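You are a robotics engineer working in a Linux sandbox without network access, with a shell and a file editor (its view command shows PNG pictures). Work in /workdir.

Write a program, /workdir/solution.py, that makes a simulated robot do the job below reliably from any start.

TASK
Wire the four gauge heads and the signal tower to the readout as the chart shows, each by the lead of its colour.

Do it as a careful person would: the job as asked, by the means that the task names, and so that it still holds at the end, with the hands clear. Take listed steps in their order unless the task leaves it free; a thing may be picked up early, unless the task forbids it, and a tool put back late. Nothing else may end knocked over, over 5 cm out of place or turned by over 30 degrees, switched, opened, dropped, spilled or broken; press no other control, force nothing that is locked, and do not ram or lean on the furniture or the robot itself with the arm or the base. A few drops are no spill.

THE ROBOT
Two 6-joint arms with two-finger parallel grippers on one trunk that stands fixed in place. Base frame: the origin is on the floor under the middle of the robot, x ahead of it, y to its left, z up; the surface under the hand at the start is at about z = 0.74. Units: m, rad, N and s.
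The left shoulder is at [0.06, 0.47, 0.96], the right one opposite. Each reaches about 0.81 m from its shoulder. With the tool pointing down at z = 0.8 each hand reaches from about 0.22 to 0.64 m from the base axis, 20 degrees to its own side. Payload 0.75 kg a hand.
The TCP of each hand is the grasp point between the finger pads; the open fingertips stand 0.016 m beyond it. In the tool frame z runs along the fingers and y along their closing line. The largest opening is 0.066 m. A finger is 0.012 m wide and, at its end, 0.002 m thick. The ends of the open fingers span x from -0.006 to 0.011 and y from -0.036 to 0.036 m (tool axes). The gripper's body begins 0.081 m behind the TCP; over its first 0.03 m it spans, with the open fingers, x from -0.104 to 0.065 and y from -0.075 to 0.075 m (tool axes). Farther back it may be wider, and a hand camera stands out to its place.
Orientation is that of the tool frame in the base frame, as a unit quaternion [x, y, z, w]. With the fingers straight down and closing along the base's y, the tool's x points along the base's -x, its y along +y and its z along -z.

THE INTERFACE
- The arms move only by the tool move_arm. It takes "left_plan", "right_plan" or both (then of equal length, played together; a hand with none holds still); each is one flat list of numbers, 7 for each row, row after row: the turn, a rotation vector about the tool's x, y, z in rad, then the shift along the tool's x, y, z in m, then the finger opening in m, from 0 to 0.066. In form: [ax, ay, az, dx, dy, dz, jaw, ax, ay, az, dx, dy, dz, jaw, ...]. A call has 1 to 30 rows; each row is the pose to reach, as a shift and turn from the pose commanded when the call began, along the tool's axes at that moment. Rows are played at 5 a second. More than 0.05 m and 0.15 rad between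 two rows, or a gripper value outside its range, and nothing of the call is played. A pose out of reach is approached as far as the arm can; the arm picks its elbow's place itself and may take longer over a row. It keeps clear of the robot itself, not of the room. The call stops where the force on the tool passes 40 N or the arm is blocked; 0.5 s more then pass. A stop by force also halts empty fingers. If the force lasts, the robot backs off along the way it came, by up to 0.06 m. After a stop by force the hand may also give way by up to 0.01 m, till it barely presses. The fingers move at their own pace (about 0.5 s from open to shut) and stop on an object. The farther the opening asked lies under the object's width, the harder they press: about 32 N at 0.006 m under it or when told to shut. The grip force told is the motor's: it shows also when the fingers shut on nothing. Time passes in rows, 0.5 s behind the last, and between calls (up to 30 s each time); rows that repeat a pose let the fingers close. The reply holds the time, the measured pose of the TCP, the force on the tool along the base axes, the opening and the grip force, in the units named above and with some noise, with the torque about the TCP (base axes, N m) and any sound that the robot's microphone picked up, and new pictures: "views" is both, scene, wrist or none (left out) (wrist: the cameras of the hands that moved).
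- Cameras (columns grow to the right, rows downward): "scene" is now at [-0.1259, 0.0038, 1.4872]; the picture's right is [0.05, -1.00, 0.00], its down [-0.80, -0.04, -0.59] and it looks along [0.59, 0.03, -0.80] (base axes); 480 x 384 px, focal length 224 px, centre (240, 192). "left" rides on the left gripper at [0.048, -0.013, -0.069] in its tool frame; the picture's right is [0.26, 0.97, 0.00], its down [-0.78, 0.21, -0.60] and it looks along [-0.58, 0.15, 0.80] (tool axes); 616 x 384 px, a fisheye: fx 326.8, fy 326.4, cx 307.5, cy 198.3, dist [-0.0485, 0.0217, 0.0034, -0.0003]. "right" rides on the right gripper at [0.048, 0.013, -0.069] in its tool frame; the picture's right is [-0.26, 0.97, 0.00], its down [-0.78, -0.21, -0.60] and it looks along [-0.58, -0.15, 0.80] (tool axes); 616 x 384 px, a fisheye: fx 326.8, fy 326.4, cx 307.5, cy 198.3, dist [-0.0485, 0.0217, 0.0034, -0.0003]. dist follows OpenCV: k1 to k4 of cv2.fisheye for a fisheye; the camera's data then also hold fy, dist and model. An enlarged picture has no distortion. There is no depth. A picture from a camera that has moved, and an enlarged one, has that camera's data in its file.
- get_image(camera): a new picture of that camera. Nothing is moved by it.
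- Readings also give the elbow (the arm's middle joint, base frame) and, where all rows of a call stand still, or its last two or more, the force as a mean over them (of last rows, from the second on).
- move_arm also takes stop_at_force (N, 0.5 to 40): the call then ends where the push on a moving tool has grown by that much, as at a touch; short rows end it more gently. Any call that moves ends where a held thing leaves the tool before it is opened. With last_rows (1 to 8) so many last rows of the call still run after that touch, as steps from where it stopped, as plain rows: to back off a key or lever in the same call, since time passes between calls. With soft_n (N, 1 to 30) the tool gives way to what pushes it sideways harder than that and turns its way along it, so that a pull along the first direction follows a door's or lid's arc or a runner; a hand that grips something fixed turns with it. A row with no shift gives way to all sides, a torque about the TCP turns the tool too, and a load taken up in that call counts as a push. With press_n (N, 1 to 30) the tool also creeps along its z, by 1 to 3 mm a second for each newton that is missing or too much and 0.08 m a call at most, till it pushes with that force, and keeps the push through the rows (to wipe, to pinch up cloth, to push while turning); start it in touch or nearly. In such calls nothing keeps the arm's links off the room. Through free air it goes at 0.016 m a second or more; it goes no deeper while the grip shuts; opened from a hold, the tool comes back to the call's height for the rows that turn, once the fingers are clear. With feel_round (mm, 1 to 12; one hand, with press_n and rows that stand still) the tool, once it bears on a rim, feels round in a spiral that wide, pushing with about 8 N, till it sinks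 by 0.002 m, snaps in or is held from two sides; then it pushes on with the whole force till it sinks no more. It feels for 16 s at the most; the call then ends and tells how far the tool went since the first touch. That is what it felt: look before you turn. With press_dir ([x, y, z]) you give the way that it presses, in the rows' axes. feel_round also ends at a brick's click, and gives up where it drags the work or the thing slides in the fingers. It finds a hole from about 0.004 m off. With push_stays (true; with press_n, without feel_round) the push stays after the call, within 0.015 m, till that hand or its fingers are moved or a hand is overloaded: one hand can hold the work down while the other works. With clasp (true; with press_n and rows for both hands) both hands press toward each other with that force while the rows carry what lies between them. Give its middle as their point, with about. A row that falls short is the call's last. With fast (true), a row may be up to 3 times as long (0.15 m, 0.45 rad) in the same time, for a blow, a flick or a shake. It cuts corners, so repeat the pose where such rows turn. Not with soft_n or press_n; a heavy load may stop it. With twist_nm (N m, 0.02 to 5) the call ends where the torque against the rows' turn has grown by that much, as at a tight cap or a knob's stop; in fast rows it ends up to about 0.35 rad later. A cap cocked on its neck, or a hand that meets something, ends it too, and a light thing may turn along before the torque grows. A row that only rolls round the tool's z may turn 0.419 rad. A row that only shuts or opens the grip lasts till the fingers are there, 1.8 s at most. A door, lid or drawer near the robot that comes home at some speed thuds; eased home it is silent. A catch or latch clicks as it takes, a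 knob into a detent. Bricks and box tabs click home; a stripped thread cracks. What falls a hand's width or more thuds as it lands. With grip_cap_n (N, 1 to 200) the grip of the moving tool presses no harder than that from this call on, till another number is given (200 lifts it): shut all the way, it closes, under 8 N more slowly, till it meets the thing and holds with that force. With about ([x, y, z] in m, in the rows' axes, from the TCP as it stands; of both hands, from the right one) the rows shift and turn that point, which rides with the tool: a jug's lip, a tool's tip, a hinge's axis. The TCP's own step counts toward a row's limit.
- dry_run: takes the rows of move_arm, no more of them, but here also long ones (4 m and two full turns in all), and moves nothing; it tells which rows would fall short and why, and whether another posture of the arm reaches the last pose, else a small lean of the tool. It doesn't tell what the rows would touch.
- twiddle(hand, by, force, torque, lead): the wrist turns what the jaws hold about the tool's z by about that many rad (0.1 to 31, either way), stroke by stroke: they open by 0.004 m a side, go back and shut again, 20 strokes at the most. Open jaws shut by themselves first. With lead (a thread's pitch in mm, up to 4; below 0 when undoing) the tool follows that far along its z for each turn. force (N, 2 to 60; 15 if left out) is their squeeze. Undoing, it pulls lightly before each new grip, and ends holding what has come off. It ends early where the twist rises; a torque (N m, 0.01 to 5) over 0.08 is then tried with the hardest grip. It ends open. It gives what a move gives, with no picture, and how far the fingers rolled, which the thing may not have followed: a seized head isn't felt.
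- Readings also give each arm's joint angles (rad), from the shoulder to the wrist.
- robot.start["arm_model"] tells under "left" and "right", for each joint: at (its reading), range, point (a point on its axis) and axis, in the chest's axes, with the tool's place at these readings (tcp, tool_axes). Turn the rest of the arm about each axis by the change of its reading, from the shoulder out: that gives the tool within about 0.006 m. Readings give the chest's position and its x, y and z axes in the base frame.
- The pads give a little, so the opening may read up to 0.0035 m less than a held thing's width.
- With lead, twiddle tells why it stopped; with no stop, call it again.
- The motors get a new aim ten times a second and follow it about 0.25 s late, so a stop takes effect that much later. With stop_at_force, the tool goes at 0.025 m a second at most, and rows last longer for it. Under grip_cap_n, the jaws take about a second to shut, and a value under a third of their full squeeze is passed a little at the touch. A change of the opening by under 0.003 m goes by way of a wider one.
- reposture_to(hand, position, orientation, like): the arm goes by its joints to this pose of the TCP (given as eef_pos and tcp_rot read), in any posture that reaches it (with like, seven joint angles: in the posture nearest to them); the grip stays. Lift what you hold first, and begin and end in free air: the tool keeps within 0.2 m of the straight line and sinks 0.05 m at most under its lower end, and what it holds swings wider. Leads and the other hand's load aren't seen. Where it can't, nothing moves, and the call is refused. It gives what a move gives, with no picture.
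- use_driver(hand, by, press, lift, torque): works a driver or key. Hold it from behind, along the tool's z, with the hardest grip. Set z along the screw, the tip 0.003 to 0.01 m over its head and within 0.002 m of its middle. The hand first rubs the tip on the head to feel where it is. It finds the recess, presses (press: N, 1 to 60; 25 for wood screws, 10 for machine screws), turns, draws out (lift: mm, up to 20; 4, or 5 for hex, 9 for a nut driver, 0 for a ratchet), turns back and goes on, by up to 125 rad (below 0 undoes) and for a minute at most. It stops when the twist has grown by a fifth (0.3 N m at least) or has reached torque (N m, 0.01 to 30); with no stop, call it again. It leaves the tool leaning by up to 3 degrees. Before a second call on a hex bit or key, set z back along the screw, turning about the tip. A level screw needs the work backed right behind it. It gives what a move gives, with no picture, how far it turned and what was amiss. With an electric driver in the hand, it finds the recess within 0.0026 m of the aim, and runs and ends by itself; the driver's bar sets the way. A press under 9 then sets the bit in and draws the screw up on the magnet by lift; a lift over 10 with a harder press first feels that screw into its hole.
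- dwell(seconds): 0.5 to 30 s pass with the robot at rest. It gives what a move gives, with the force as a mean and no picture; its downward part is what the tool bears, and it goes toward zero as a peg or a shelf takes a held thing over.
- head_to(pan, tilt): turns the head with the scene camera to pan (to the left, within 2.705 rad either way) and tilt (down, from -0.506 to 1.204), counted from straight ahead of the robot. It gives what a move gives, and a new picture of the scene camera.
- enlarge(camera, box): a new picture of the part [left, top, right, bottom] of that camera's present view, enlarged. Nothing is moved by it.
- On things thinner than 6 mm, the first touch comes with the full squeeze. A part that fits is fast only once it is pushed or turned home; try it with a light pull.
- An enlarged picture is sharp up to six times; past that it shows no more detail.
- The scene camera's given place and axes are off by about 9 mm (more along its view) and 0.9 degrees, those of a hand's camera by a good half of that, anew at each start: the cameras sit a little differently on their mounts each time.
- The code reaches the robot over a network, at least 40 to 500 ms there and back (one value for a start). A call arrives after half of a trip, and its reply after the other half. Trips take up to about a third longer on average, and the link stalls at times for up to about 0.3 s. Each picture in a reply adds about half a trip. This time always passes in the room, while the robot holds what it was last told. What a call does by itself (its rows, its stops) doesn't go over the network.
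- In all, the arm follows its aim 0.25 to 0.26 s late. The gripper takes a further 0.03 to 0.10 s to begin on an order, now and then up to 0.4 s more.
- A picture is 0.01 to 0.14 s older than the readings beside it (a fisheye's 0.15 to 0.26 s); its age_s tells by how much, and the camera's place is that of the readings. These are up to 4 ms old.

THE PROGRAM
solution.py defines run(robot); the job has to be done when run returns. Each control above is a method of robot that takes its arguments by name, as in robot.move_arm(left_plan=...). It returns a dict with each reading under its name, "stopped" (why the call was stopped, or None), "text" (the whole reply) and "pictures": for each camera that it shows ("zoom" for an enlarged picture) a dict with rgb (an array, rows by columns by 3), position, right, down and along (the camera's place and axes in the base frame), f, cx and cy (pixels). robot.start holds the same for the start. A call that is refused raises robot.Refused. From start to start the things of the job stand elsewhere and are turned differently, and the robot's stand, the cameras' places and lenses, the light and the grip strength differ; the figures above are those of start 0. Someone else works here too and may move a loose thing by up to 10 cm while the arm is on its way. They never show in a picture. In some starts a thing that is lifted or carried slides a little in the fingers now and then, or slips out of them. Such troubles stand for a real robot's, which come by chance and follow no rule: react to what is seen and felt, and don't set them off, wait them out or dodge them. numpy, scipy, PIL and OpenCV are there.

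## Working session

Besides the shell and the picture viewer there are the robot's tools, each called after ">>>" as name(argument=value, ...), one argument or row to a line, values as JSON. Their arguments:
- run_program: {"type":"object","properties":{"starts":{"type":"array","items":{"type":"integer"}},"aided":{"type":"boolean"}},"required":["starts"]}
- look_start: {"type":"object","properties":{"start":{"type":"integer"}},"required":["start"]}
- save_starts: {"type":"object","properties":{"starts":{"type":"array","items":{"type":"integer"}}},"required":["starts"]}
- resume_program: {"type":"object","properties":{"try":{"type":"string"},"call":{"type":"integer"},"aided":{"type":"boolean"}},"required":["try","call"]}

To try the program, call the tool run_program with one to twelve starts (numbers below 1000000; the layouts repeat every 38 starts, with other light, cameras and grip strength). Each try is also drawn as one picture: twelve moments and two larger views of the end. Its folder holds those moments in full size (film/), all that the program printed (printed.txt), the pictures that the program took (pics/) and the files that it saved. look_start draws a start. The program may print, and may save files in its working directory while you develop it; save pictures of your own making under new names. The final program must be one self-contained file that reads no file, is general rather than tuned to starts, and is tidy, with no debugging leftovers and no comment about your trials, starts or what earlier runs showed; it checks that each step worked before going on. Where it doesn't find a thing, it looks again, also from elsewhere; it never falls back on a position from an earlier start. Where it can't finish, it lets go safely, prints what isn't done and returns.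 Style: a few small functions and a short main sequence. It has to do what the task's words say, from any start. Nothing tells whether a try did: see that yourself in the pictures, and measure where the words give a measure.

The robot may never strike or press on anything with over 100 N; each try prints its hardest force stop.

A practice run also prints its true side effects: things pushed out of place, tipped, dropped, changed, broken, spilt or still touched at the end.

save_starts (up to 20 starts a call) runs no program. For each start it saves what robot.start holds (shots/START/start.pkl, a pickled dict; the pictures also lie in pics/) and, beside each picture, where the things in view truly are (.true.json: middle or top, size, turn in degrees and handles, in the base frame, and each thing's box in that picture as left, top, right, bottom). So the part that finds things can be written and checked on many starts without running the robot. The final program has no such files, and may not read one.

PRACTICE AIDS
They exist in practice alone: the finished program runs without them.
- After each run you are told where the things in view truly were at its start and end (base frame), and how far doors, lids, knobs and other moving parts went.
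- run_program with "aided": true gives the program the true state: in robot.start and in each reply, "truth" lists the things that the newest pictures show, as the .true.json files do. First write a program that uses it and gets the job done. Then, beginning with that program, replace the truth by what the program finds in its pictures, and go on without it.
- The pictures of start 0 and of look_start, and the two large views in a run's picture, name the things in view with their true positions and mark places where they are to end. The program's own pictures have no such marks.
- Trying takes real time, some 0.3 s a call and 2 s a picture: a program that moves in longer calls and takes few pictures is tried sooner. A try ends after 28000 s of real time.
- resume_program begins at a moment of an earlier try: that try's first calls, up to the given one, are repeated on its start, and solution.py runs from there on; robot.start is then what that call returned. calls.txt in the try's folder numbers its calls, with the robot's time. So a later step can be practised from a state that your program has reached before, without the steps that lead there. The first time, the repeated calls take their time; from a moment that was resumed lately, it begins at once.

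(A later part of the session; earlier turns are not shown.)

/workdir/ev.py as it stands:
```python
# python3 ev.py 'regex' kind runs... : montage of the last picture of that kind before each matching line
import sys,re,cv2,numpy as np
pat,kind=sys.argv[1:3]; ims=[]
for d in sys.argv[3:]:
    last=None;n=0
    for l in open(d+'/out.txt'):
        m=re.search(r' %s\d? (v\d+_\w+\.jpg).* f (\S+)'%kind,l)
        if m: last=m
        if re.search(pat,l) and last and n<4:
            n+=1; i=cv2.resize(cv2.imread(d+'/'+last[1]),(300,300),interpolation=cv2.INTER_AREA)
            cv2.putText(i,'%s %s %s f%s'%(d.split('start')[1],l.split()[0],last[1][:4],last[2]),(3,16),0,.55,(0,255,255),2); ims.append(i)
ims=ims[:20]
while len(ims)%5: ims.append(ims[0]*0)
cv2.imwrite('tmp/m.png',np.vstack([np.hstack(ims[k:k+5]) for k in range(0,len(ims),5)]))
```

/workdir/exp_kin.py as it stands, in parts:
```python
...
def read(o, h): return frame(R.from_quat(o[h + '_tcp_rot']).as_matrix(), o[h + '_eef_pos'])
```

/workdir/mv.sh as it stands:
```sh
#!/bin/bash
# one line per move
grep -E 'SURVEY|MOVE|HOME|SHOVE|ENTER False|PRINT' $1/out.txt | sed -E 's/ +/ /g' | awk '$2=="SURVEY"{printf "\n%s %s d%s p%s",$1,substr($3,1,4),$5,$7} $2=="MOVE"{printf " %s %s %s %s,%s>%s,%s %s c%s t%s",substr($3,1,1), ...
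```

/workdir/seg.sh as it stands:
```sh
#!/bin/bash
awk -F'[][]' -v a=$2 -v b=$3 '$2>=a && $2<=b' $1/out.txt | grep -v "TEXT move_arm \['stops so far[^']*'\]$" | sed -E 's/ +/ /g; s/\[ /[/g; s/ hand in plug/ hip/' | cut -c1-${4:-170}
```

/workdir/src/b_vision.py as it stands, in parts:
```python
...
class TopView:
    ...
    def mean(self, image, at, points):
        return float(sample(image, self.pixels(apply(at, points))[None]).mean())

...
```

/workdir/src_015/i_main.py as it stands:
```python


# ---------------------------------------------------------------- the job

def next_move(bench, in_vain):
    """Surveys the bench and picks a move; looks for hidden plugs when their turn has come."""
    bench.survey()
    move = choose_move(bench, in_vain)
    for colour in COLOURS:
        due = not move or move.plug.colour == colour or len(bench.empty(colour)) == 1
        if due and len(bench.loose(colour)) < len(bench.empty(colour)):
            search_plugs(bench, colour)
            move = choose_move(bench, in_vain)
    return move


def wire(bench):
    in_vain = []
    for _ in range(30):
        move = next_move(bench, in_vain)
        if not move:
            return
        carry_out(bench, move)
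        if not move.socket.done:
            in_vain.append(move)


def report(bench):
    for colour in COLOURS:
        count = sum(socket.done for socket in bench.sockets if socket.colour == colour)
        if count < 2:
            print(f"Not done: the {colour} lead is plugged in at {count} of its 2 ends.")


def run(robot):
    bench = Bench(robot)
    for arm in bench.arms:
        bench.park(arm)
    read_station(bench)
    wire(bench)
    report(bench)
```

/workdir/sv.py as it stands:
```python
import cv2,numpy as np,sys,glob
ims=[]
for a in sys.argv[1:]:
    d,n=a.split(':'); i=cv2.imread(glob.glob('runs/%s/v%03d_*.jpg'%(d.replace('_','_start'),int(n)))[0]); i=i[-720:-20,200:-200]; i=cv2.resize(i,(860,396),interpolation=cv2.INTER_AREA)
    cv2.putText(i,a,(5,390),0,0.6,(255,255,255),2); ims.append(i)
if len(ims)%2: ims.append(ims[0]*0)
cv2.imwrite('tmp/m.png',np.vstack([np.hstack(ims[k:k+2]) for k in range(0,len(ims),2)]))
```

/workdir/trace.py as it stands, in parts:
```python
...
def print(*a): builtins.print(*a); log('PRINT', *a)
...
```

View /workdir/tmp/m.png

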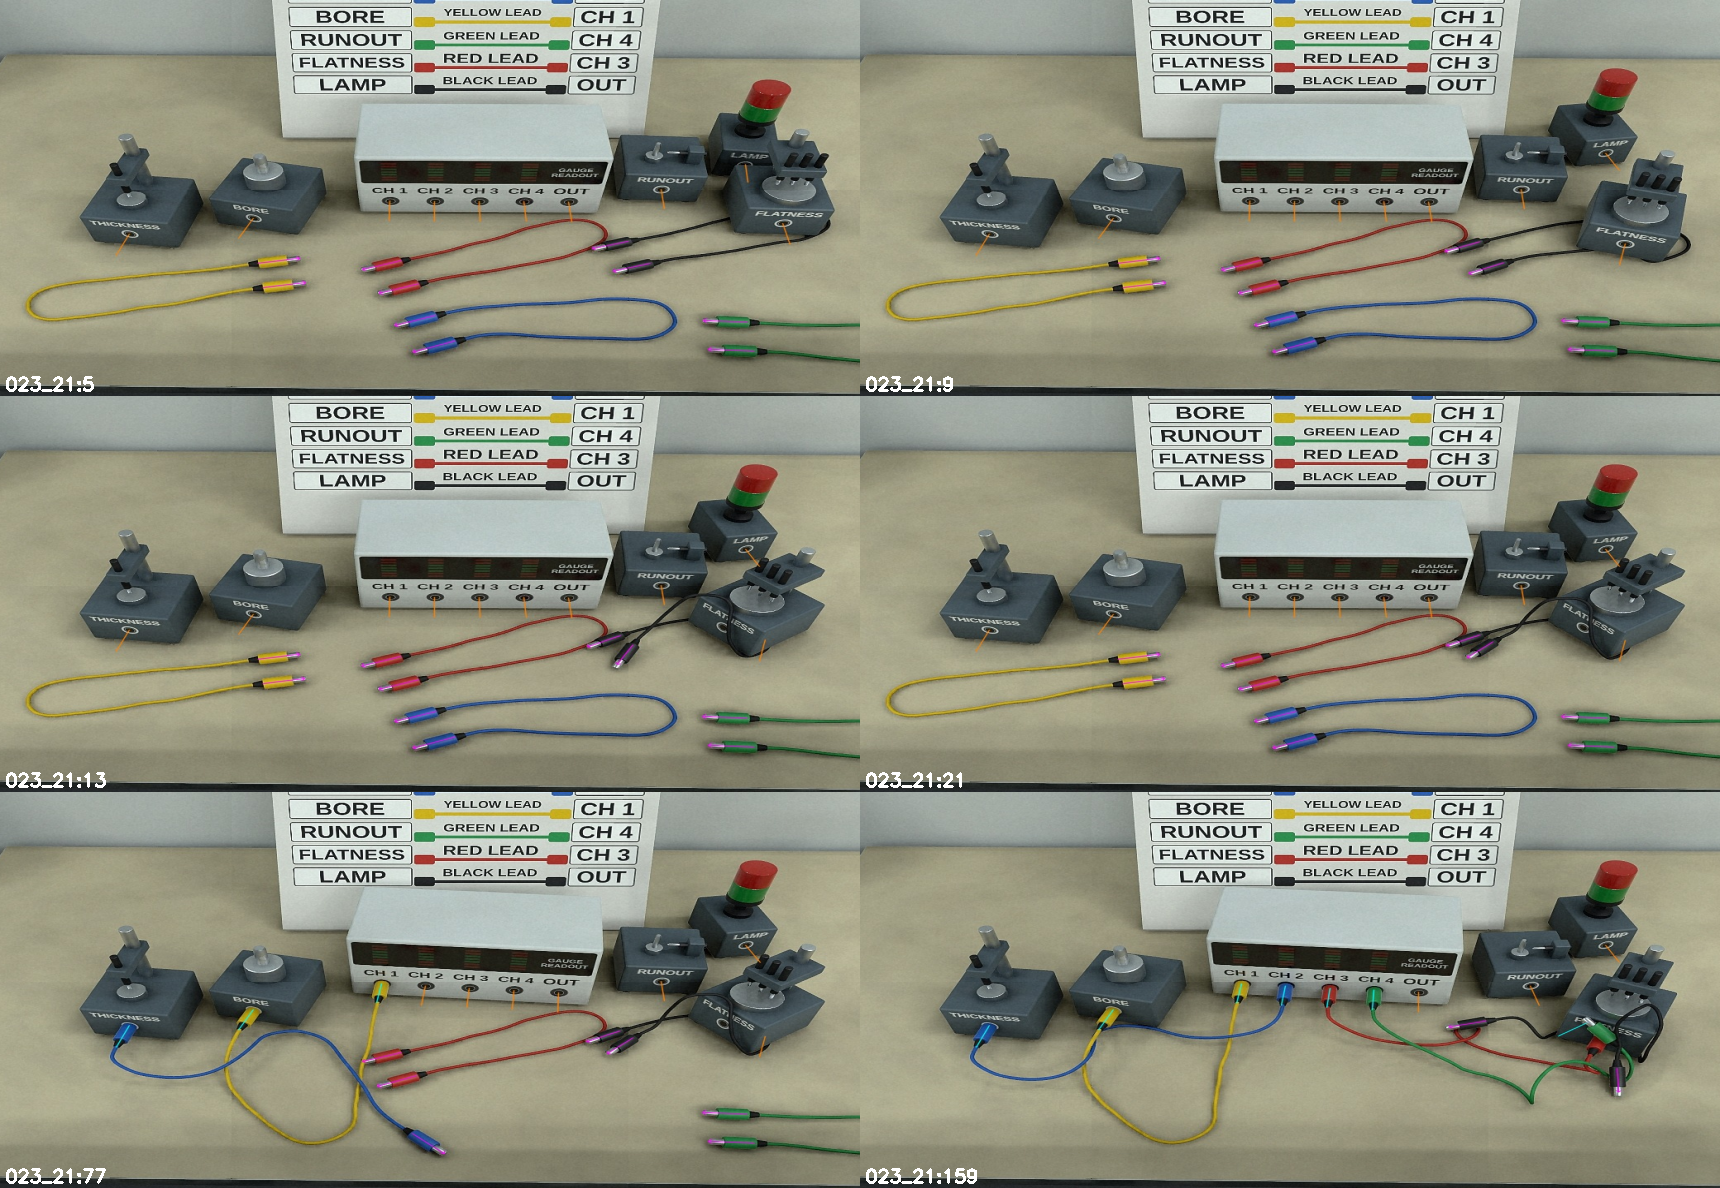

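```bash
cd /workdir && for x in 21 19; do grep -B5 -E 'HOME.*False' runs/023_start$x/out.txt | grep -v -E 'ring|plug v' | sed -E 's/ +/ /g; s/\[ /[/g' | cut -c1-150; done; python3 ev.py 'HOME.*False' plug runs/023_start21 runs/023_start19; cp tmp/m.png tmp/m1.png;  python3 sv.py 023_22:2 023_22:133 2>/dev/null; ./mv.sh runs/023_start22 | head -24
```

```text
[296] go r 1 (483.8 0.2 764.6 y-0.2 r0.0 t21.8) err [-0.4 0.1 0.7] F [-4.9, -6.2, 1.1] 0.0137 
[297] go r 1 (487.8 0.2 764.9 y-0.2 r0.0 t21.8) err [-0.6 0.1 0.5] F [-5.2, -5.7, 0.1] 0.0137 
[298] go r 6 (498.8 0.1 764.9 y-0.2 r0.0 t21.8) err [-3.4 0.7 -0.1] F [-8.7, -10.9, 3.2] 0.0137 
[298] ENTER True (-8.4 0.5 -0.0 y-0.6 r0.1 t-0.7)
[299] go r 2 (503.8 0.8 764.9 y-0.8 r0.1 t21.1) err [6.7 0.5 26.5] F [-14.5, -8.8, -1.9] 0.0137 push 7
[299] HOME blue 1 right (6.6 0.6 26.6 y-1.7 r1.7 t-0.2) False 1 [-14.5, -8.8, -1.9]
--
[327] go r 1 (484.2 0.6 766.2 y-1.5 r0.0 t22.5) err [-1.1 1. 1.4] F [-5.1, -6.9, 1.2] 0.0137 
[328] go r 1 (488.2 0.5 766.5 y-1.5 r0.0 t22.5) err [0.6 -0.9 1. ] F [-4.6, -7.3, 0.8] 0.0137 
[329] go r 6 (499.2 0.4 766.5 y-1.5 r0.0 t22.5) err [-3.8 0.5 -0. ] F [-7.8, -9.6, 2.2] 0.0137 
[329] ENTER True (-8.8 0.4 -0.0 y0.1 r-0.0 t-0.9)
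[330] go r 2 (504.2 0.8 766.5 y-1.4 r-0.1 t21.6) err [10.9 0.7 36.5] F [-18.5, -18.8, -1.3] 0.0137 push 7
[330] HOME blue 1 right (10.8 0.8 36.8 y-0.7 r2.1 t0.2) False 1 [-18.5, -18.8, -1.3]
--
[438] go l 6 (497.5 -1.3 767.9 y-0.2 r-0.0 t20.3) err [-3.3 -0.4 -1. ] F [-7.7, 8.7, 1.5] 0.0137 
[438] ENTER True (-8.2 -0.4 -0.8 y0.2 r0.2 t-0.4)
[439] go l 2 (502.5 -1.7 766.9 y0.0 r0.1 t19.9) err [-1.6 -1.2 12.3] F [-12.9, 6.1, -9.0] 0.0137 push 7
[440] go l 2 (502.5 -1.7 766.9 y0.0 r0.1 t19.9) err [4. 0.1 21. ] F [-9.3, 0.4, -7.4] 0.0137 push 10
[441] go l 2 (502.5 -1.7 766.9 y0.0 r0.1 t19.9) err [15.7 8.4 18.7] F [-5.5, -3.4, -7.9] 0.0137 push 12
[441] HOME blue 1 left (15.6 8.6 18.3 y1.3 r-0.9 t0.5) False 3 [-5.5, -3.4, -7.9]
[378] go r 2 (627.2 -327.5 763.5 y10.1 r47.9 t25.4) err [-1.7 0.5 -0.2] F [-21.5, -1.8, 3.8] 0.0136 push 12
[379] go r 2 (627.2 -327.5 763.5 y10.1 r47.9 t25.4) err [-0.6 0.7 -0.2] F [-22.2, -2.3, 3.6] 0.0136 push 14
[380] go r 2 (627.2 -327.5 763.5 y10.1 r47.9 t25.4) err [0.8 1. 0. ] F [-20.0, -1.2, 3.2] 0.0136 push 16
[381] go r 2 (627.2 -327.5 763.5 y10.1 r47.9 t25.4) err [2.5 1. 0.2] F [-22.5, -1.6, 2.4] 0.0136 push 18
[382] go r 2 (627.2 -327.5 763.5 y10.1 r47.9 t25.4) err [4.5 0.6 0.6] F [-17.5, -1.1, 1.1] 0.0136 push 21
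[382] HOME black 2 right (4.5 1.9 -3.1 y0.1 r48.0 t0.2) False 7 [-17.5, -1.1, 1.1]
--
[663] go r 2 (458.7 -291.6 766.3 y-26.7 r-0.2 t37.8) err [-5.7 2.7 -3.6] F [-23.2, 2.7, 7.6] 0.0136 push 12
[664] go r 2 (458.7 -291.6 766.3 y-26.7 r-0.2 t37.8) err [-5.6 2.7 -3.7] F [-24.0, 4.2, 7.5] 0.0136 push 14
[665] go r 2 (458.7 -291.6 766.3 y-26.7 r-0.2 t37.8) err [-5.4 2.6 -3.8] F [-24.9, 5.3, 6.3] 0.0136 push 16
[666] go r 2 (458.7 -291.6 766.3 y-26.7 r-0.2 t37.8) err [-5. 2.5 -3.8] F [-27.9, 4.4, 6.5] 0.0136 push 18
[667] go r 2 (458.7 -291.6 766.3 y-26.7 r-0.2 t37.8) err [-4.6 2.2 -4.2] F [-28.5, 6.7, 8.0] 0.0136 push 21
[667] HOME red 2 right (-5.1 0.6 -4.6 y0.2 r-0.5 t0.1) False 7 [-28.5, 6.7, 8.0]

[61] v003 d0 p10 shove red
[91] v004 d0 p10 shove black
[117] v005 d0 p10 shove black
[146] v006 d0 p10 r black connect 339,-197>479,-122 r0.0 c0.6 t0.00 True/2
[179] v015 d1 p9 r black connect 383,-191>610,-383 r40.0 c2.3 t0.00 True/2
[209] v023 d2 p8 r green connect 300,-217>442,-234 r0.0 c0.6 t0.00 !the right arm fell short (stopped in row 1 (right hand): the
[230] v026 d2 p8 r green connect 257,-221>473,-76 r0.0 c2.6 t0.04 miss miss miss miss miss True/1
[294] v054 d3 p7 r green connect 346,-233>442,-234 r0.0 c2.1 t0.02 True/1
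[323] v062 d4 p6 r red connect 375,23>467,-31 r0.0 c1.1 t0.02 True/2
[353] v070 d5 p5 l red hand_over 416,39>340,0 r0.0 c6.2 t0.02
[375] v075 d5 p5 r red connect 335,3>451,-335 r0.0 c1.9 t0.04 True/2
[406] v083 d6 p4 l yellow connect 387,200>455,60 r0.0 c0.6 t0.00 !the socket for the yellow plug is not where it was.
[434] v091 d6 p4 l yellow connect 375,187>455,60 r0.0 c2.1 t0.00 True/2
[464] v099 d7 p3 l yellow hand_over 433,204>370,180 r0.0 c4.9 t0.08
[486] v103 d7 p3 l yellow tug 393,243>360,280 r0.0 c5.3 t0.19
[506] v104 d7 p3 l yellow connect 369,207>477,196 r0.0 c1.6 t0.00 !the socket for the yellow plug is not where it was.
[534] v113 d7 p3 l yellow connect 318,153>477,196 r0.0 c2.8 t0.00 True/1
[563] v121 d8 p2 r blue connect 272,3>461,14 r0.0 c0.8 t0.00 miss miss True/3
[608] v137 d9 p1 l blue connect 228,0>427,310 r0.0 c3.2 t0.03 !the socket for the blue plug is not where it was.
[640] v145 d9 p1 l blue hand_over 219,0>310,300 r0.0 c5.2 t0.02
[756] v195 d9 p1 l blue connect 317,294>427,310 r0.0 c1.5 t0.00 !the socket for the blue plug is not where it was.
[784] v203 d9 p1 l blue connect 323,288>427,310 r0.0 c4.4 t0.00 !the socket for the blue plug is not where it was.
[906] v257 d9 p1 l blue hand_over 325,286>280,270 r0.0 c5.3 t0.00
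```

View /workdir/tmp/m1.png

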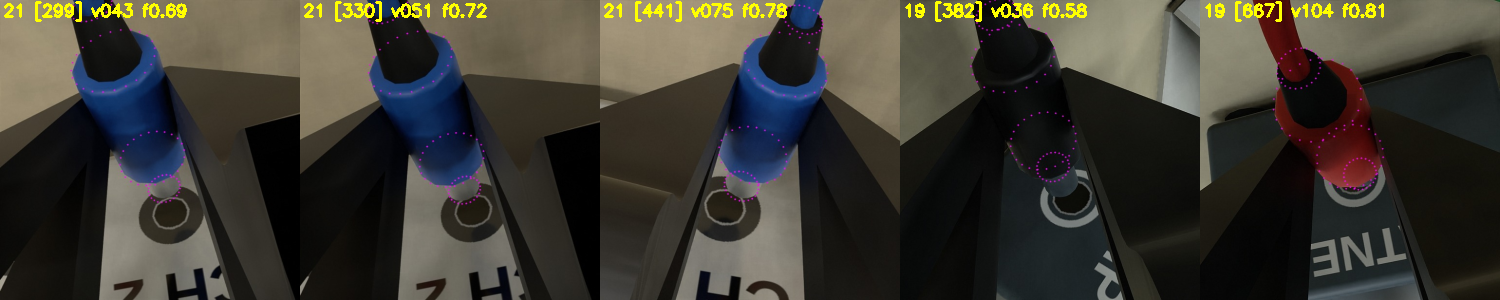

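```bash
cd /workdir && cat > an10.py <<'E'
import re,sys,glob,numpy as np,collections
R=[]
for d in sys.argv[1:]:
    L=open(d+'/out.txt').read().split('\n'); k=0; seq=[]
    for i,l in enumerate(L):
        if ' MOVE ' in l: k=0; side=l.split()[2][0]
        if 'ENTER' in l:
            x,y,z=map(float,re.search(r'\((\S+) (\S+) (\S+)',l).groups()); ok='True' in l
            e=[float(t) for t in re.search(r'err \[(.*?)\]',L[i-2])[1].split()] if 'err' in L[i-2] else [0,0,0]
            res='miss'
            if ok:
                h=next((m for m in L[i:] if 'HOME' in m),''); res='click' if 'True' in h else 'NOCLICK'
            R.append((d.split('start')[1],side,k,res,x+13,y,z,e)); k+=1
for res in ('click','NOCLICK','miss'):
    print(res,sorted(collections.Counter(round(r[4]*2)/2 for r in R if r[3]==res).items()))
print('by attempt',[(k,sum(r[2]==k for r in R),sum(r[2]==k and r[3]=='click' for r in R)) for k in range(6)])
for r in R:
    if r[3]!='click' or r[2]>1: print(*r[:4],'%.1f'%r[4],*r[5:],end=' | ' if r[3]=='miss' else '\n')
E
python3 an10.py runs/020_* runs/023_*
```

```text
click [(3.0, 4), (3.5, 11), (4.0, 19), (4.5, 29), (5.0, 21), (5.5, 13), (6.0, 11), (6.5, 21), (7.0, 6), (7.5, 2)]
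NOCLICK [(4.0, 2), (4.5, 2), (5.0, 1)]
miss [(-1.5, 1), (-1.0, 2), (-0.5, 5), (0.0, 8), (0.5, 13), (1.0, 12), (1.5, 18), (2.0, 13), (2.5, 6), (3.0, 1)]
by attempt [(0, 146, 108), (1, 32, 16), (2, 15, 4), (3, 11, 2), (4, 9, 1), (5, 8, 6)]
1 r 0 miss 1.7 4.1 -1.3 [-0.8, -0.0, 1.0] | 1 l 0 miss 0.1 -4.0 -3.1 [0.2, -1.1, 0.6] | 18 l 0 miss 0.5 -4.5 -2.2 [-0.6, -1.1, -0.1] | 18 l 0 miss -0.6 -3.0 -4.5 [-0.6, -0.3, -0.4] | 18 l 1 miss -0.4 -3.2 -5.9 [-0.3, -0.2, -1.1] | 18 l 2 miss 1.3 -2.1 -0.5 [0.9, -1.0, 0.9] | 18 l 3 miss -0.9 -2.2 -6.9 [-0.0, -0.9, 0.4] | 18 l 4 click 4.7 0.1 0.2 [-1.1, -0.6, -1.5]
18 r 0 miss 1.5 2.0 -0.6 [-0.3, 0.3, -1.1] | 18 r 1 miss 1.7 3.7 1.2 [-0.4, 2.0, 4.8] | 18 r 2 miss 1.5 4.4 1.7 [0.6, 1.5, 0.9] | 18 r 3 miss 2.0 2.7 -1.6 [-0.5, 0.8, 1.1] | 18 r 4 miss 2.0 6.9 -2.3 [-0.9, 0.6, 1.5] | 18 r 5 click 3.1 0.6 -1.1 [-0.4, 0.8, -0.4]
2 r 0 miss 1.4 1.0 -1.3 [-0.4, 0.9, 0.2] | 2 r 0 miss 0.5 3.4 -3.8 [-0.7, 1.0, -0.1] | 3 r 0 miss 1.9 1.1 -0.6 [-1.3, 0.9, 0.5] | 3 l 0 miss 1.1 -2.4 -4.1 [-1.9, -2.8, -1.0] | 3 l 1 miss 2.1 -0.4 -1.7 [0.2, -1.0, -0.2] | 3 l 2 click 5.0 0.2 0.3 [0.2, -0.5, 0.1]
3 r 0 miss -0.5 5.0 -1.7 [-0.0, 1.2, 0.1] | 5 l 0 miss 2.0 -0.5 -1.6 [-0.8, -1.7, -0.7] | 6 r 0 miss 2.6 3.2 0.1 [1.1, 1.2, 0.7] | 6 r 0 miss 2.1 1.8 1.2 [-0.4, -0.4, 3.5] | 10 r 0 miss -1.3 4.6 -4.9 [-3.1, 2.4, -1.9] | 10 r 0 miss 0.7 4.0 2.2 [2.0, 0.5, 5.5] | 10 r 0 miss 1.4 5.9 -1.6 [2.2, -0.0, 2.0] | 10 l 0 miss 1.5 -1.7 -0.8 [0.1, 0.1, -0.3] | 10 l 1 miss 0.2 -3.3 1.1 [-0.8, 1.0, -1.7] | 10 l 2 miss 0.1 -4.1 1.5 [0.1, -0.4, 1.9] | 10 l 3 click 4.0 0.3 -0.7 [0.7, -0.4, 2.2]
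10 r 0 miss 1.7 0.6 -1.6 [0.3, 0.0, 0.7] | 10 l 0 miss 1.5 -1.5 0.1 [-1.2, -1.2, 2.3] | 10 l 1 miss 0.7 -6.3 2.3 [-0.9, 2.3, -1.4] | 10 l 2 miss 0.7 -6.9 4.6 [-2.7, 1.3, -1.6] | 10 l 3 click 6.8 0.2 -0.2 [0.2, -2.9, 4.5]
11 r 0 miss 0.4 2.1 -0.2 [-0.2, -0.9, -1.1] | 11 r 1 miss 1.1 1.7 -1.6 [0.4, 0.3, -0.2] | 11 r 2 miss 1.3 1.2 -0.0 [-0.0, 1.2, 0.9] | 11 r 3 miss 0.1 5.6 -4.7 [-1.5, 0.1, -0.5] | 11 r 4 miss 0.1 7.6 -3.3 [-0.2, -0.6, -0.6] | 11 r 5 miss 1.2 1.5 -0.9 [-1.6, 0.6, -0.0] | 11 r 0 miss 1.7 1.6 -0.9 [-1.7, 0.0, 0.0] | 11 r 1 miss 2.0 2.1 -0.5 [-0.5, 1.1, 2.1] | 11 r 2 miss 0.3 3.1 -0.1 [-1.0, 0.2, 0.8] | 11 r 3 miss 0.3 3.1 -4.1 [0.3, 1.1, 0.1] | 11 r 4 miss 0.4 5.1 -1.6 [-0.9, -1.0, -0.8] | 11 r 5 click 4.5 0.2 0.1 [-1.1, 0.7, -1.8]
11 l 0 miss 1.4 -3.2 -0.4 [-0.8, -2.2, 0.3] | 11 r 0 miss -0.4 3.9 -3.0 [-1.6, 2.3, -0.4] | 11 r 1 miss 1.7 1.5 -2.9 [-1.5, 1.1, -1.3] | 11 r 2 click 6.3 0.3 0.1 [-1.1, 1.2, 0.1]
18 l 0 miss 0.4 -2.1 -2.6 [2.4, 0.0, 1.9] | 18 l 1 miss -0.8 -2.4 -3.6 [0.5, 0.0, -0.4] | 18 l 0 miss -0.5 -2.8 -4.0 [-1.9, -2.1, -0.6] | 19 r 0 NOCLICK 3.9 2.1 -4.0 [-0.3, -1.4, -1.8]
19 l 0 miss 2.4 -0.5 0.5 [1.2, -1.6, 1.6] | 19 r 0 NOCLICK 4.4 0.7 -0.4 [-0.6, -1.8, -1.1]
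19 l 0 miss 1.2 -1.3 -1.2 [1.4, -2.5, 1.7] | 19 l 1 miss 1.8 -0.3 -1.1 [-0.9, -0.5, 0.1] | 19 l 2 click 3.2 -0.0 0.3 [0.1, 0.5, 0.2]
21 r 0 NOCLICK 4.6 0.5 -0.0 [-0.6, 0.1, 0.5]
21 r 0 NOCLICK 4.2 0.4 -0.0 [0.6, -0.9, 1.0]
21 l 0 NOCLICK 4.8 -0.4 -0.8 [-0.7, 0.8, -0.1]
21 r 0 miss 2.1 1.7 0.4 [0.2, 0.1, 0.0] | 21 r 1 miss 0.7 3.1 1.5 [0.5, 1.2, 0.6] | 21 r 2 miss 0.9 2.7 2.4 [0.5, 1.1, 0.8] | 21 r 3 miss 0.7 1.5 -1.3 [0.6, 1.1, -0.4] | 21 r 4 miss 0.8 3.6 0.3 [0.2, 0.6, 0.1] | 21 r 5 click 3.3 -0.2 -0.2 [0.6, 0.6, 0.5]
22 r 0 miss 2.6 1.1 -1.5 [-2.0, 1.1, 0.2] | 22 r 1 miss 2.7 0.8 -1.8 [0.1, 0.5, 0.1] | 22 r 2 miss 1.5 2.9 -1.4 [0.9, 0.4, 0.4] | 22 r 3 miss 1.7 1.2 -5.0 [-0.5, 0.7, 0.6] | 22 r 4 miss 1.4 3.7 -1.8 [0.0, -0.3, -0.6] | 22 r 5 click 5.3 -0.5 -0.6 [0.0, -0.9, 0.7]
22 r 0 miss 1.9 3.4 -0.3 [-0.1, 0.5, 0.2] | 22 r 1 miss 2.4 1.1 -1.0 [-0.2, 1.2, 0.6] | 22 r 2 click 4.2 -0.3 0.3 [-0.1, -0.2, 0.2]
8 r 0 miss 0.7 3.6 -2.0 [-1.1, 0.5, -0.3] | 8 r 1 miss 1.1 4.2 -1.2 [0.6, 1.6, 1.9] | 8 r 2 miss 0.8 4.0 -1.2 [1.3, 0.6, 1.1] | 8 r 3 miss -0.1 4.3 -5.4 [-0.6, 0.4, 0.7] | 8 r 4 miss 0.9 5.1 -3.4 [-0.3, -0.8, -0.3] | 8 r 5 click 4.2 -0.3 -0.5 [0.4, 0.6, -0.8]
8 l 0 miss 2.4 -0.2 0.2 [-0.4, 1.4, -0.8] | 8 l 1 miss 2.1 -0.1 0.3 [-0.5, -0.7, 2.3] | 8 l 2 miss 0.2 -2.0 1.8 [0.7, -1.2, 1.2] | 8 l 3 miss 1.7 0.2 -0.1 [2.2, 0.3, 0.7] | 8 l 4 miss 2.2 0.5 0.2 [1.7, 0.4, -0.0] | 8 l 5 miss 0.1 -4.8 -1.1 [-0.3, 0.5, -0.4] | 8 r 0 miss 0.9 5.4 -1.2 [-0.7, 1.3, 0.2] | 8 r 1 miss 2.9 1.5 -0.2 [0.2, 0.1, 1.3] | 8 r 2 miss 0.9 4.4 -0.0 [0.3, 0.8, -0.0] | 8 r 3 miss 1.2 3.8 -4.0 [-1.0, -1.3, -0.3] | 8 r 4 miss 2.2 2.1 -0.7 [-0.9, -0.2, 0.6] | 8 r 5 click 4.4 -0.3 0.1 [-0.2, 0.4, 1.5]
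```

```bash
cd /workdir && cat >> an10.py <<'E'
print()
N=((0,.3),(0,.3),(0,1.8),(0,-1.5),(1.7,0),(-1.7,0))
D=np.array([((r[7][1]+N[r[2]][0])*(1 if r[1]=='r' else -1),r[7][2]+N[r[2]][1],r[3]=='miss',r[5]*(1 if r[1]=='r' else -1),r[6],r[2]) for r in R])
print('inward error at gap 3:'); 
for a in np.arange(-3,3.1,.5):
    m=(np.clip(D[:,0],-3,3)>=a-.25)&(np.clip(D[:,0],-3,3)<a+.25); print('%.1f:%d/%d'%(a,D[m,2].sum(),m.sum()),end='  ')
print('\nheight:')
for a in np.arange(-3,3.1,.5):
    m=(np.clip(D[:,1],-3,3)>=a-.25)&(np.clip(D[:,1],-3,3)<a+.25); print('%.1f:%d/%d'%(a,D[m,2].sum(),m.sum()),end='  ')
ok=D[:,2]==0; print('\nin hole y,z',D[ok,3:5].mean(0),D[ok,3:5].std(0),'first attempt errors',D[D[:,5]==0,:2].mean(0),D[D[:,5]==0,:2].std(0))
E
python3 an10.py runs/020_* runs/023_* | tail -5; ./seg.sh runs/023_start22 238 282 150 | grep -v 'plug v' | head -50
```

```text
inward error at gap 3:
-3.0:0/1  -2.5:1/5  -2.0:1/4  -1.5:3/9  -1.0:3/23  -0.5:2/19  0.0:12/41  0.5:15/49  1.0:26/42  1.5:7/15  2.0:3/6  2.5:5/5  3.0:1/2  
height:
-3.0:0/0  -2.5:0/0  -2.0:3/4  -1.5:3/7  -1.0:10/23  -0.5:9/25  0.0:13/39  0.5:11/49  1.0:6/27  1.5:3/13  2.0:6/15  2.5:9/10  3.0:6/9  
in hole y,z [ 0.16267606 -0.27323944] [0.43582674 0.5700155 ] first attempt errors [0.19794521 0.41917808] [1.0662615  1.03865792]
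[239] go r 2 (261.7 -237.7 781.7 y95.5 r8.0 t23.0) err [-2.3 -2.2 -4.3] F [-0.3, 0.1, -3.2] 0.0135 
[241] go r 17 (427.4 -81.4 766.1 y8.1 r0.0 t19.9) err [-3.2 -7.2 -3.9] F [-1.9, -2.6, 1.3] 0.0135 
[242] ring1 v031_ring.jpg (474.7 -76.5 769.8 y6.9 r0.0 t-0.0) d (1.0 -0.2 -0.2 y-0.5 r0.0 t-0.0) f 0.50
[243] go r 1 (431.5 -80.7 766.1 y6.9 r0.0 t20.3) err [-1.3 -0.5 -0. ] F [-2.5, -3.7, 1.4] 0.0135 
[244] ring1 v033_ring.jpg (474.3 -76.7 770.0 y7.0 r0.0 t-0.0) d (-0.4 -0.1 0.1 y0.0 r0.0 t-0.0) f 0.54
[245] go r 1 (435.0 -80.4 766.4 y6.8 r0.0 t20.3) err [-2.1 0.6 -0.9] F [-3.6, -3.9, 0.3] 0.0135 
[246] go r 1 (438.9 -79.9 766.7 y6.8 r0.0 t20.3) err [-2. 1.1 0.2] F [-2.9, -3.4, 1.5] 0.0135 
[247] go r 6 (449.9 -78.6 766.7 y6.8 r0.0 t20.3) err [-5.6 0.5 -1.6] F [-8.1, -6.4, 2.9] 0.0135 
[247] ENTER False (-10.4 1.1 -1.5 y-0.2 r-0.1 t-0.7)
[248] go r 1 (428.0 -81.3 766.4 y6.8 r0.0 t20.3) err [-0.7 -0.1 -4.8] F [2.8, 4.3, -2.4] 0.0135 
[249] ring1 v035_ring.jpg (474.6 -76.9 769.5 y6.9 r0.0 t-0.0) d (0.2 -0.3 -0.5 y-0.0 r0.0 t-0.0) f 0.74
[250] go r 1 (431.4 -81.1 765.7 y7.0 r0.0 t20.3) err [-0.9 -0. -2.4] F [-0.8, -0.1, -1.2] 0.0135 
[251] ring1 v037_ring.jpg (474.4 -76.7 769.6 y6.9 r0.0 t-0.0) d (-0.1 0.3 0.2 y0.0 r0.0 t-0.0) f 0.60
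[252] go r 1 (435.2 -80.4 765.9 y7.0 r0.0 t20.3) err [-0.2 0.8 1.4] F [-3.4, -3.2, 0.6] 0.0135 
[253] go r 1 (439.2 -79.9 766.2 y7.0 r0.0 t20.3) err [0.1 0.5 0.1] F [-3.2, -4.0, 0.2] 0.0135 
[254] go r 6 (450.1 -78.6 766.2 y7.0 r0.0 t20.3) err [-5.4 0.2 -1.9] F [-10.2, -7.8, 5.2] 0.0135 
[254] ENTER False (-10.3 0.8 -1.8 y-0.4 r-0.2 t-0.7)
[255] go r 1 (428.2 -81.3 765.9 y7.0 r0.0 t20.3) err [-0.7 0.1 -3.8] F [4.0, 4.3, -2.3] 0.0135 
[256] ring1 v039_ring.jpg (474.8 -76.4 769.8 y7.0 r0.0 t-0.0) d (0.4 0.2 0.1 y0.1 r0.0 t-0.0) f 0.74
[257] go r 1 (431.6 -80.8 766.1 y7.4 r0.0 t20.1) err [-0.4 -1.4 -2.2] F [-0.4, -1.1, -1.5] 0.0135 
[258] ring1 v041_ring.jpg (474.6 -76.7 769.7 y6.9 r0.0 t-0.0) d (-0.2 -0.2 -0.1 y-0.2 r0.0 t-0.0) f 0.56
[259] go r 1 (435.4 -80.4 766.0 y7.4 r0.0 t20.0) err [-0.7 -0.6 0.6] F [-3.6, -3.9, 1.1] 0.0135 
[260] go r 1 (439.4 -79.9 767.8 y7.4 r0.0 t20.0) err [0.9 0.4 0.4] F [-3.0, -4.8, -0.1] 0.0135 
[261] go r 6 (450.3 -78.6 767.8 y7.4 r0.0 t20.0) err [-6.8 2.1 -2.9] F [-9.5, -7.2, 3.2] 0.0135 
[261] ENTER False (-11.5 2.9 -1.4 y0.0 r-0.3 t-0.9)
[262] go r 1 (428.4 -81.2 766.0 y7.4 r0.0 t20.0) err [0.6 2.8 -3.1] F [3.0, 4.2, -3.1] 0.0135 
[263] ring1 v043_ring.jpg (474.3 -76.5 769.9 y6.9 r0.0 t-0.0) d (-0.2 0.2 0.2 y0.0 r0.0 t-0.0) f 0.83
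[264] go r 1 (431.1 -80.7 766.2 y7.5 r0.0 t20.1) err [-1.4 1.8 -3.2] F [1.0, 1.5, -2.6] 0.0135 
[265] ring1 v045_ring.jpg (474.3 -76.4 769.6 y7.1 r0.0 t-0.0) d (-0.0 0.1 -0.3 y0.2 r0.0 t-0.0) f 0.74
[266] go r 1 (435.1 -80.3 765.9 y7.7 r0.0 t20.0) err [1.6 2.6 2.6] F [-1.7, -0.6, -2.5] 0.0135 
[267] go r 1 (439.1 -79.8 764.4 y7.7 r0.0 t20.0) err [-0.5 0.7 0.6] F [-3.0, -3.0, 2.0] 0.0135 
[268] go r 6 (450.0 -78.4 764.4 y7.7 r0.0 t20.0) err [-6.4 0.4 -3.4] F [-7.4, -4.7, 2.1] 0.0135 
[268] ENTER False (-11.3 1.2 -5.0 y0.2 r-0.3 t-0.6)
[269] go r 1 (428.1 -81.1 765.9 y7.7 r0.0 t20.0) err [1.8 1.1 -3.3] F [3.7, 5.0, -1.8] 0.0135 
[270] ring1 v047_ring.jpg (474.6 -76.5 769.6 y6.9 r0.0 t-0.0) d (0.2 -0.2 0.0 y-0.2 r0.0 t-0.0) f 0.69
[271] go r 1 (431.4 -80.7 765.9 y7.4 r0.0 t20.0) err [1.2 -2.1 -2.7] F [2.1, 3.6, -2.2] 0.0135 
[272] ring1 v049_ring.jpg (474.6 -76.6 769.9 y6.9 r0.0 t-0.0) d (0.0 -0.0 0.3 y0.0 r0.0 t-0.0) f 0.51
[273] go r 1 (435.4 -80.3 766.2 y7.4 r0.0 t20.0) err [0.3 -1.3 -1.1] F [-4.0, -2.9, 0.9] 0.0135 
[274] go r 1 (439.2 -78.1 766.2 y7.4 r0.0 t20.0) err [0. -0.3 -0.6] F [-2.9, -4.0, 1.0] 0.0135 
[275] go r 6 (450.1 -76.8 766.2 y7.4 r0.0 t20.0) err [-6.8 1.1 -1.6] F [-7.0, -6.1, 2.0] 0.0135 
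[275] ENTER False (-11.6 3.7 -1.8 y0.2 r-0.1 t-0.7)
[276] go r 1 (428.4 -81.1 766.2 y7.4 r0.0 t20.0) err [0. 1.5 0.5] F [2.8, 3.8, -1.7] 0.0135 
[277] ring1 v051_ring.jpg (474.6 -76.7 769.7 y6.8 r0.0 t-0.0) d (-0.0 -0.1 -0.2 y-0.1 r0.0 t-0.0) f 0.64
[278] go r 1 (431.4 -80.8 766.1 y7.3 r0.0 t20.0) err [-1. 0.1 -0. ] F [-3.2, -2.8, 1.5] 0.0135 
[279] ring1 v053_ring.jpg (474.6 -76.5 769.9 y6.7 r0.0 t-0.0) d (0.0 0.2 0.2 y-0.1 r0.0 t-0.0) f 0.57
[280] go r 1 (435.4 -80.1 766.2 y7.4 r0.0 t20.0) err [-1.4 0.1 -0.1] F [-2.8, -3.1, 0.7] 0.0135 
[281] go r 1 (439.6 -81.3 766.2 y7.4 r0.0 t20.0) err [0. -0.9 0.7] F [-2.8, -3.4, 1.5] 0.0135 
[282] go r 6 (450.5 -80.0 766.2 y7.4 r0.0 t20.0) err [-2.8 0.8 -0.6] F [-6.0, -5.9, 3.2] 0.0135 
[282] ENTER True (-7.7 -0.5 -0.6 y-0.0 r-0.0 t-0.2)
```

```bash
cd /workdir && ls && cat src/g_job.py src/i_main.py
```

```text
__pycache__
an1.py
an10.py
an2.py
an3.py
an4.py
an5.py
an6.py
an7.py
an8.py
an9.py
body1.py
build.sh
dev.py
e1.py
e2.py
ed.py
ev.py
exp_arm.py
exp_arm2.py
exp_base.py
exp_kin.py
exp_lag.py
exp_press.py
exp_survey.py
last.py
mkexp.py
mock.py
mont.py
ms.py
mv.sh
pics
runs
seg.sh
sh.sh
shots
sm.sh
socks.py
solution.py
src
src_015
st.py
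start0
sv.py
t0.py
t1.py
t10.py
t11.py
t12.py
t13.py
t14.py
t15.py
t2.py
t3.py
t4.py
t5.py
t6.py
t7.py
t8.py
t9.py
tmp
trace.py


# ---------------------------------------------------------------- handling a plug

CARRY_Z = SOCKET_Z + 0.025
NUDGES = ((0, 0.0003), (0, 0.0003), (0, 0.0018), (0, -0.0015), (0.0017, 0), (-0.0017, 0))


def see_held(arm, colour, held):
    """A close view of the held plug, and its pose in the hand."""
    if not 0.009 < arm.opening < 0.017:
        raise Setback(f"the fingers do not hold the {colour} plug")
    view = arm.look_at((arm.hand @ held)[:3, 3], 0.06)
    for doubt in (1, 2.5):
        spread = (0, 0.07 * doubt, 0.03, 0.003 * doubt, 0.001, 0.002 * doubt)
        at, found = fit_plug(view, colour, arm.hand @ held, spread)
        if found > 0.5 / doubt ** 0.4:
            return view, inverse(arm.hand) @ at
    raise Setback(f"the {colour} plug sits badly between the fingers")


def pick_up(bench, move):
    """Takes the plug off the bench; returns its pose in the hand."""
    arm, colour, at = move.pick.arm, move.plug.colour, move.plug.at

    def above(height):
        return at @ pose(roll=move.pick.roll) @ pose(z=height) @ move.pick.grip

    arm.jaw = AJAR - 0.0002 * abs(move.pick.roll)
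    bench.travel(arm, above(0.045))
    for height, doubt in ((0.03, 0.005), (0.018, 0.002)):
        arm.go(above(height), learn=0.7)
        view = arm.look_at(middle_of(at), 0.085)
        at, found = fit_plug(view, colour, at, (0, 0.03, 20 * doubt, doubt, doubt, 0.002))
        if found < 0.4:
            raise Setback(f"the {colour} plug is not where it was")
        at = levelled(at)
    arm.go(above(0.009), learn=0.5)
    arm.go(above(0))
    arm.grip(SHUT)
    arm.go(above(0.04), learn=0.7)
    return see_held(arm, colour, inverse(move.pick.grip))[1]


def lay_down(bench, hold):
    bench.travel(hold.arm, pose(z=0.002) @ hold.at @ hold.grip, CARRY_Z, apply(inverse(hold.grip), PLUG_POINTS))


def hand_before(move, held, gap, nudge=(0, 0)):
    """The hand's pose when the tip of the pin is that far in front of the socket."""
    return move.socket.at @ pose(-PIN - gap, *nudge, roll=move.place.roll) @ inverse(held)


def depth_in(move, held):
    return (inverse(move.socket.at) @ move.place.arm.hand @ held)[0, 3] + PIN


def line_up(move, held):
    """Brings the pin close before the socket, by sight of both; returns the plug's pose in the hand."""
    arm, socket, seen = move.place.arm, move.socket, False
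    for gap in (0.011, 0.007):
        view, held = see_held(arm, socket.colour, held)
        doubt = 0.0015 if seen else 0.004
        at, found = fit_ring(view, socket.ring, socket.at, (0, 0, 0.05, doubt, doubt, 0.7 * doubt))
        if found > 0.42:
            socket.at, seen = at, True
        arm.go(hand_before(move, held, gap), learn=0.6)
    if not seen:
        socket.lost = True
        raise Setback(f"the socket for the {socket.colour} plug is not where it was")
    if distance(arm.hand, hand_before(move, held, gap)) > 0.007:
        raise Setback(f"something holds the {socket.colour} plug back")
    if clearance(apply(pose(roll=move.place.roll) @ inverse(held), hand_points(arm.opening)),
                 [(np.eye(4), *(socket.shape or [READOUT_SHAPE])[0])]) < 0:
        raise Setback(f"the {socket.colour} plug is held too near its pin")
    return held


def enter(move, held, nudge):
    """Sets the pin in the hole with little force; False if it has missed."""
    arm = move.place.arm
    arm.go(hand_before(move, held, 0.003, nudge), learn=0.4)
    arm.follow([hand_before(move, held, gap, nudge) for gap in (0.001, -0.001, -0.002, -0.003, -0.005, -0.008)])
    return depth_in(move, held) > 0.003


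def push_home(move, held):
    """Pushes harder and harder till the click, bearing down a little so that the device stays."""
    arm, axis = move.place.arm, move.socket.at[:3, 0]
    path = [frame(place=(PIN - short - depth_in(move, held)) * axis) @ arm.hand for short in (0.004, 0)]
    for force in (7, 9.5, 12, 14, 16, 18, 21):
        arm.follow(path, push=force * (axis - (0, 0, 0.25)))
        if arm.clicked:
            return
        if depth_in(move, held) > PIN + 0.006:
            break
    raise Setback(f"the {move.socket.colour} plug did not click")


def connect(bench, move):
    arm, socket, held = move.place.arm, move.socket, pick_up(bench, move)
    bench.travel(arm, hand_before(move, held, STANDOFF), CARRY_Z, apply(held, PLUG_POINTS))
    for nudge in NUDGES:
        try:
            held = line_up(move, held)
            if enter(move, held, nudge):
                push_home(move, held)
                socket.at[:2, 3], socket.done = (arm.hand @ held)[:2, 3], True
                return
        finally:
            if not socket.done:
                arm.go(hand_before(move, held, STANDOFF))
    raise Setback(f"the {socket.colour} plug did not find its socket")


def hand_over(bench, move):
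    pick_up(bench, move)
    lay_down(bench, move.place)


def tug(bench, move):
    arm, hand = move.pick.arm, move.pick.at @ move.pick.grip
    arm.jaw = AJAR - 0.005
    bench.travel(arm, pose(z=0.04) @ hand)
    for height in (0.025, 0.014):
        arm.go(pose(z=height) @ hand, learn=0.7)
    for height in np.arange(0.007, -0.004, -0.002):
        arm.follow([pose(z=height + 0.002) @ hand, pose(z=height) @ hand])
        if arm.force[2] > 5:
            break
    arm.grip(SHUT)
    arm.go(pose(z=0.012) @ hand)
    if not arm.holding:
        raise Setback(f"the fingers missed the {move.plug.colour} cable")
    arm.go(pose(z=0.005) @ move.place.at @ move.place.grip)


def withdraw(bench, arm):
    """Eases off, lets go and takes the hand out of the way."""
    for _ in range(3):
        with suppress(Setback):
            if arm.holding:
                arm.go(arm.hand)
                arm.grip(AJAR)
            arm.go(arm.hand @ pose(z=0.035))
            bench.park(arm)
            return


def carry_out(bench, move):
    arm, lags = move.pick.arm, move.pick.arm.lags
    try:
        move.action(bench, move)
    except Setback as setback:
        print(f"Looking again: {setback}.")
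        arm.lags = lags
        if arm.holding:
            with suppress(Setback):
                lay_down(bench, move.pick)
    withdraw(bench, arm)


# ---------------------------------------------------------------- the job

MOST_MOVES = 36


def next_move(bench, in_vain):
    """The next move of the first lead that has one; a lead that keeps failing waits till last."""
    for colour in sorted(lead_order(bench), key=lambda c: sum(move.plug.colour == c for move in in_vain) // 6):
        search_plugs(bench, colour)
        if move := choose_move(bench, colour, in_vain):
            return move
    return None


def wire(bench):
    in_vain = []
    for _ in range(MOST_MOVES):
        bench.survey()
        search_heads(bench)
        if make_room(bench):
            continue
        move = next_move(bench, in_vain)
        if not move:
            return
        carry_out(bench, move)
        if not move.socket.done:
            in_vain.append(move)


def report(bench):
    for colour in COLOURS:
        count = sum(socket.done for socket in bench.sockets if socket.colour == colour)
        if count < 2:
            print(f"Not done: the {colour} lead is plugged in at {count} of its 2 ends.")


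def run(robot):
    bench = Bench(robot)
    for _ in range(3):
        try:
            if not any(socket.colour for socket in bench.sockets):
                read_station(bench)
            wire(bench)
            break
        except (Setback, robot.Refused) as setback:
            print(f"Beginning anew: {setback}.")
            for arm in bench.arms:
                withdraw(bench, arm)
    report(bench)
```

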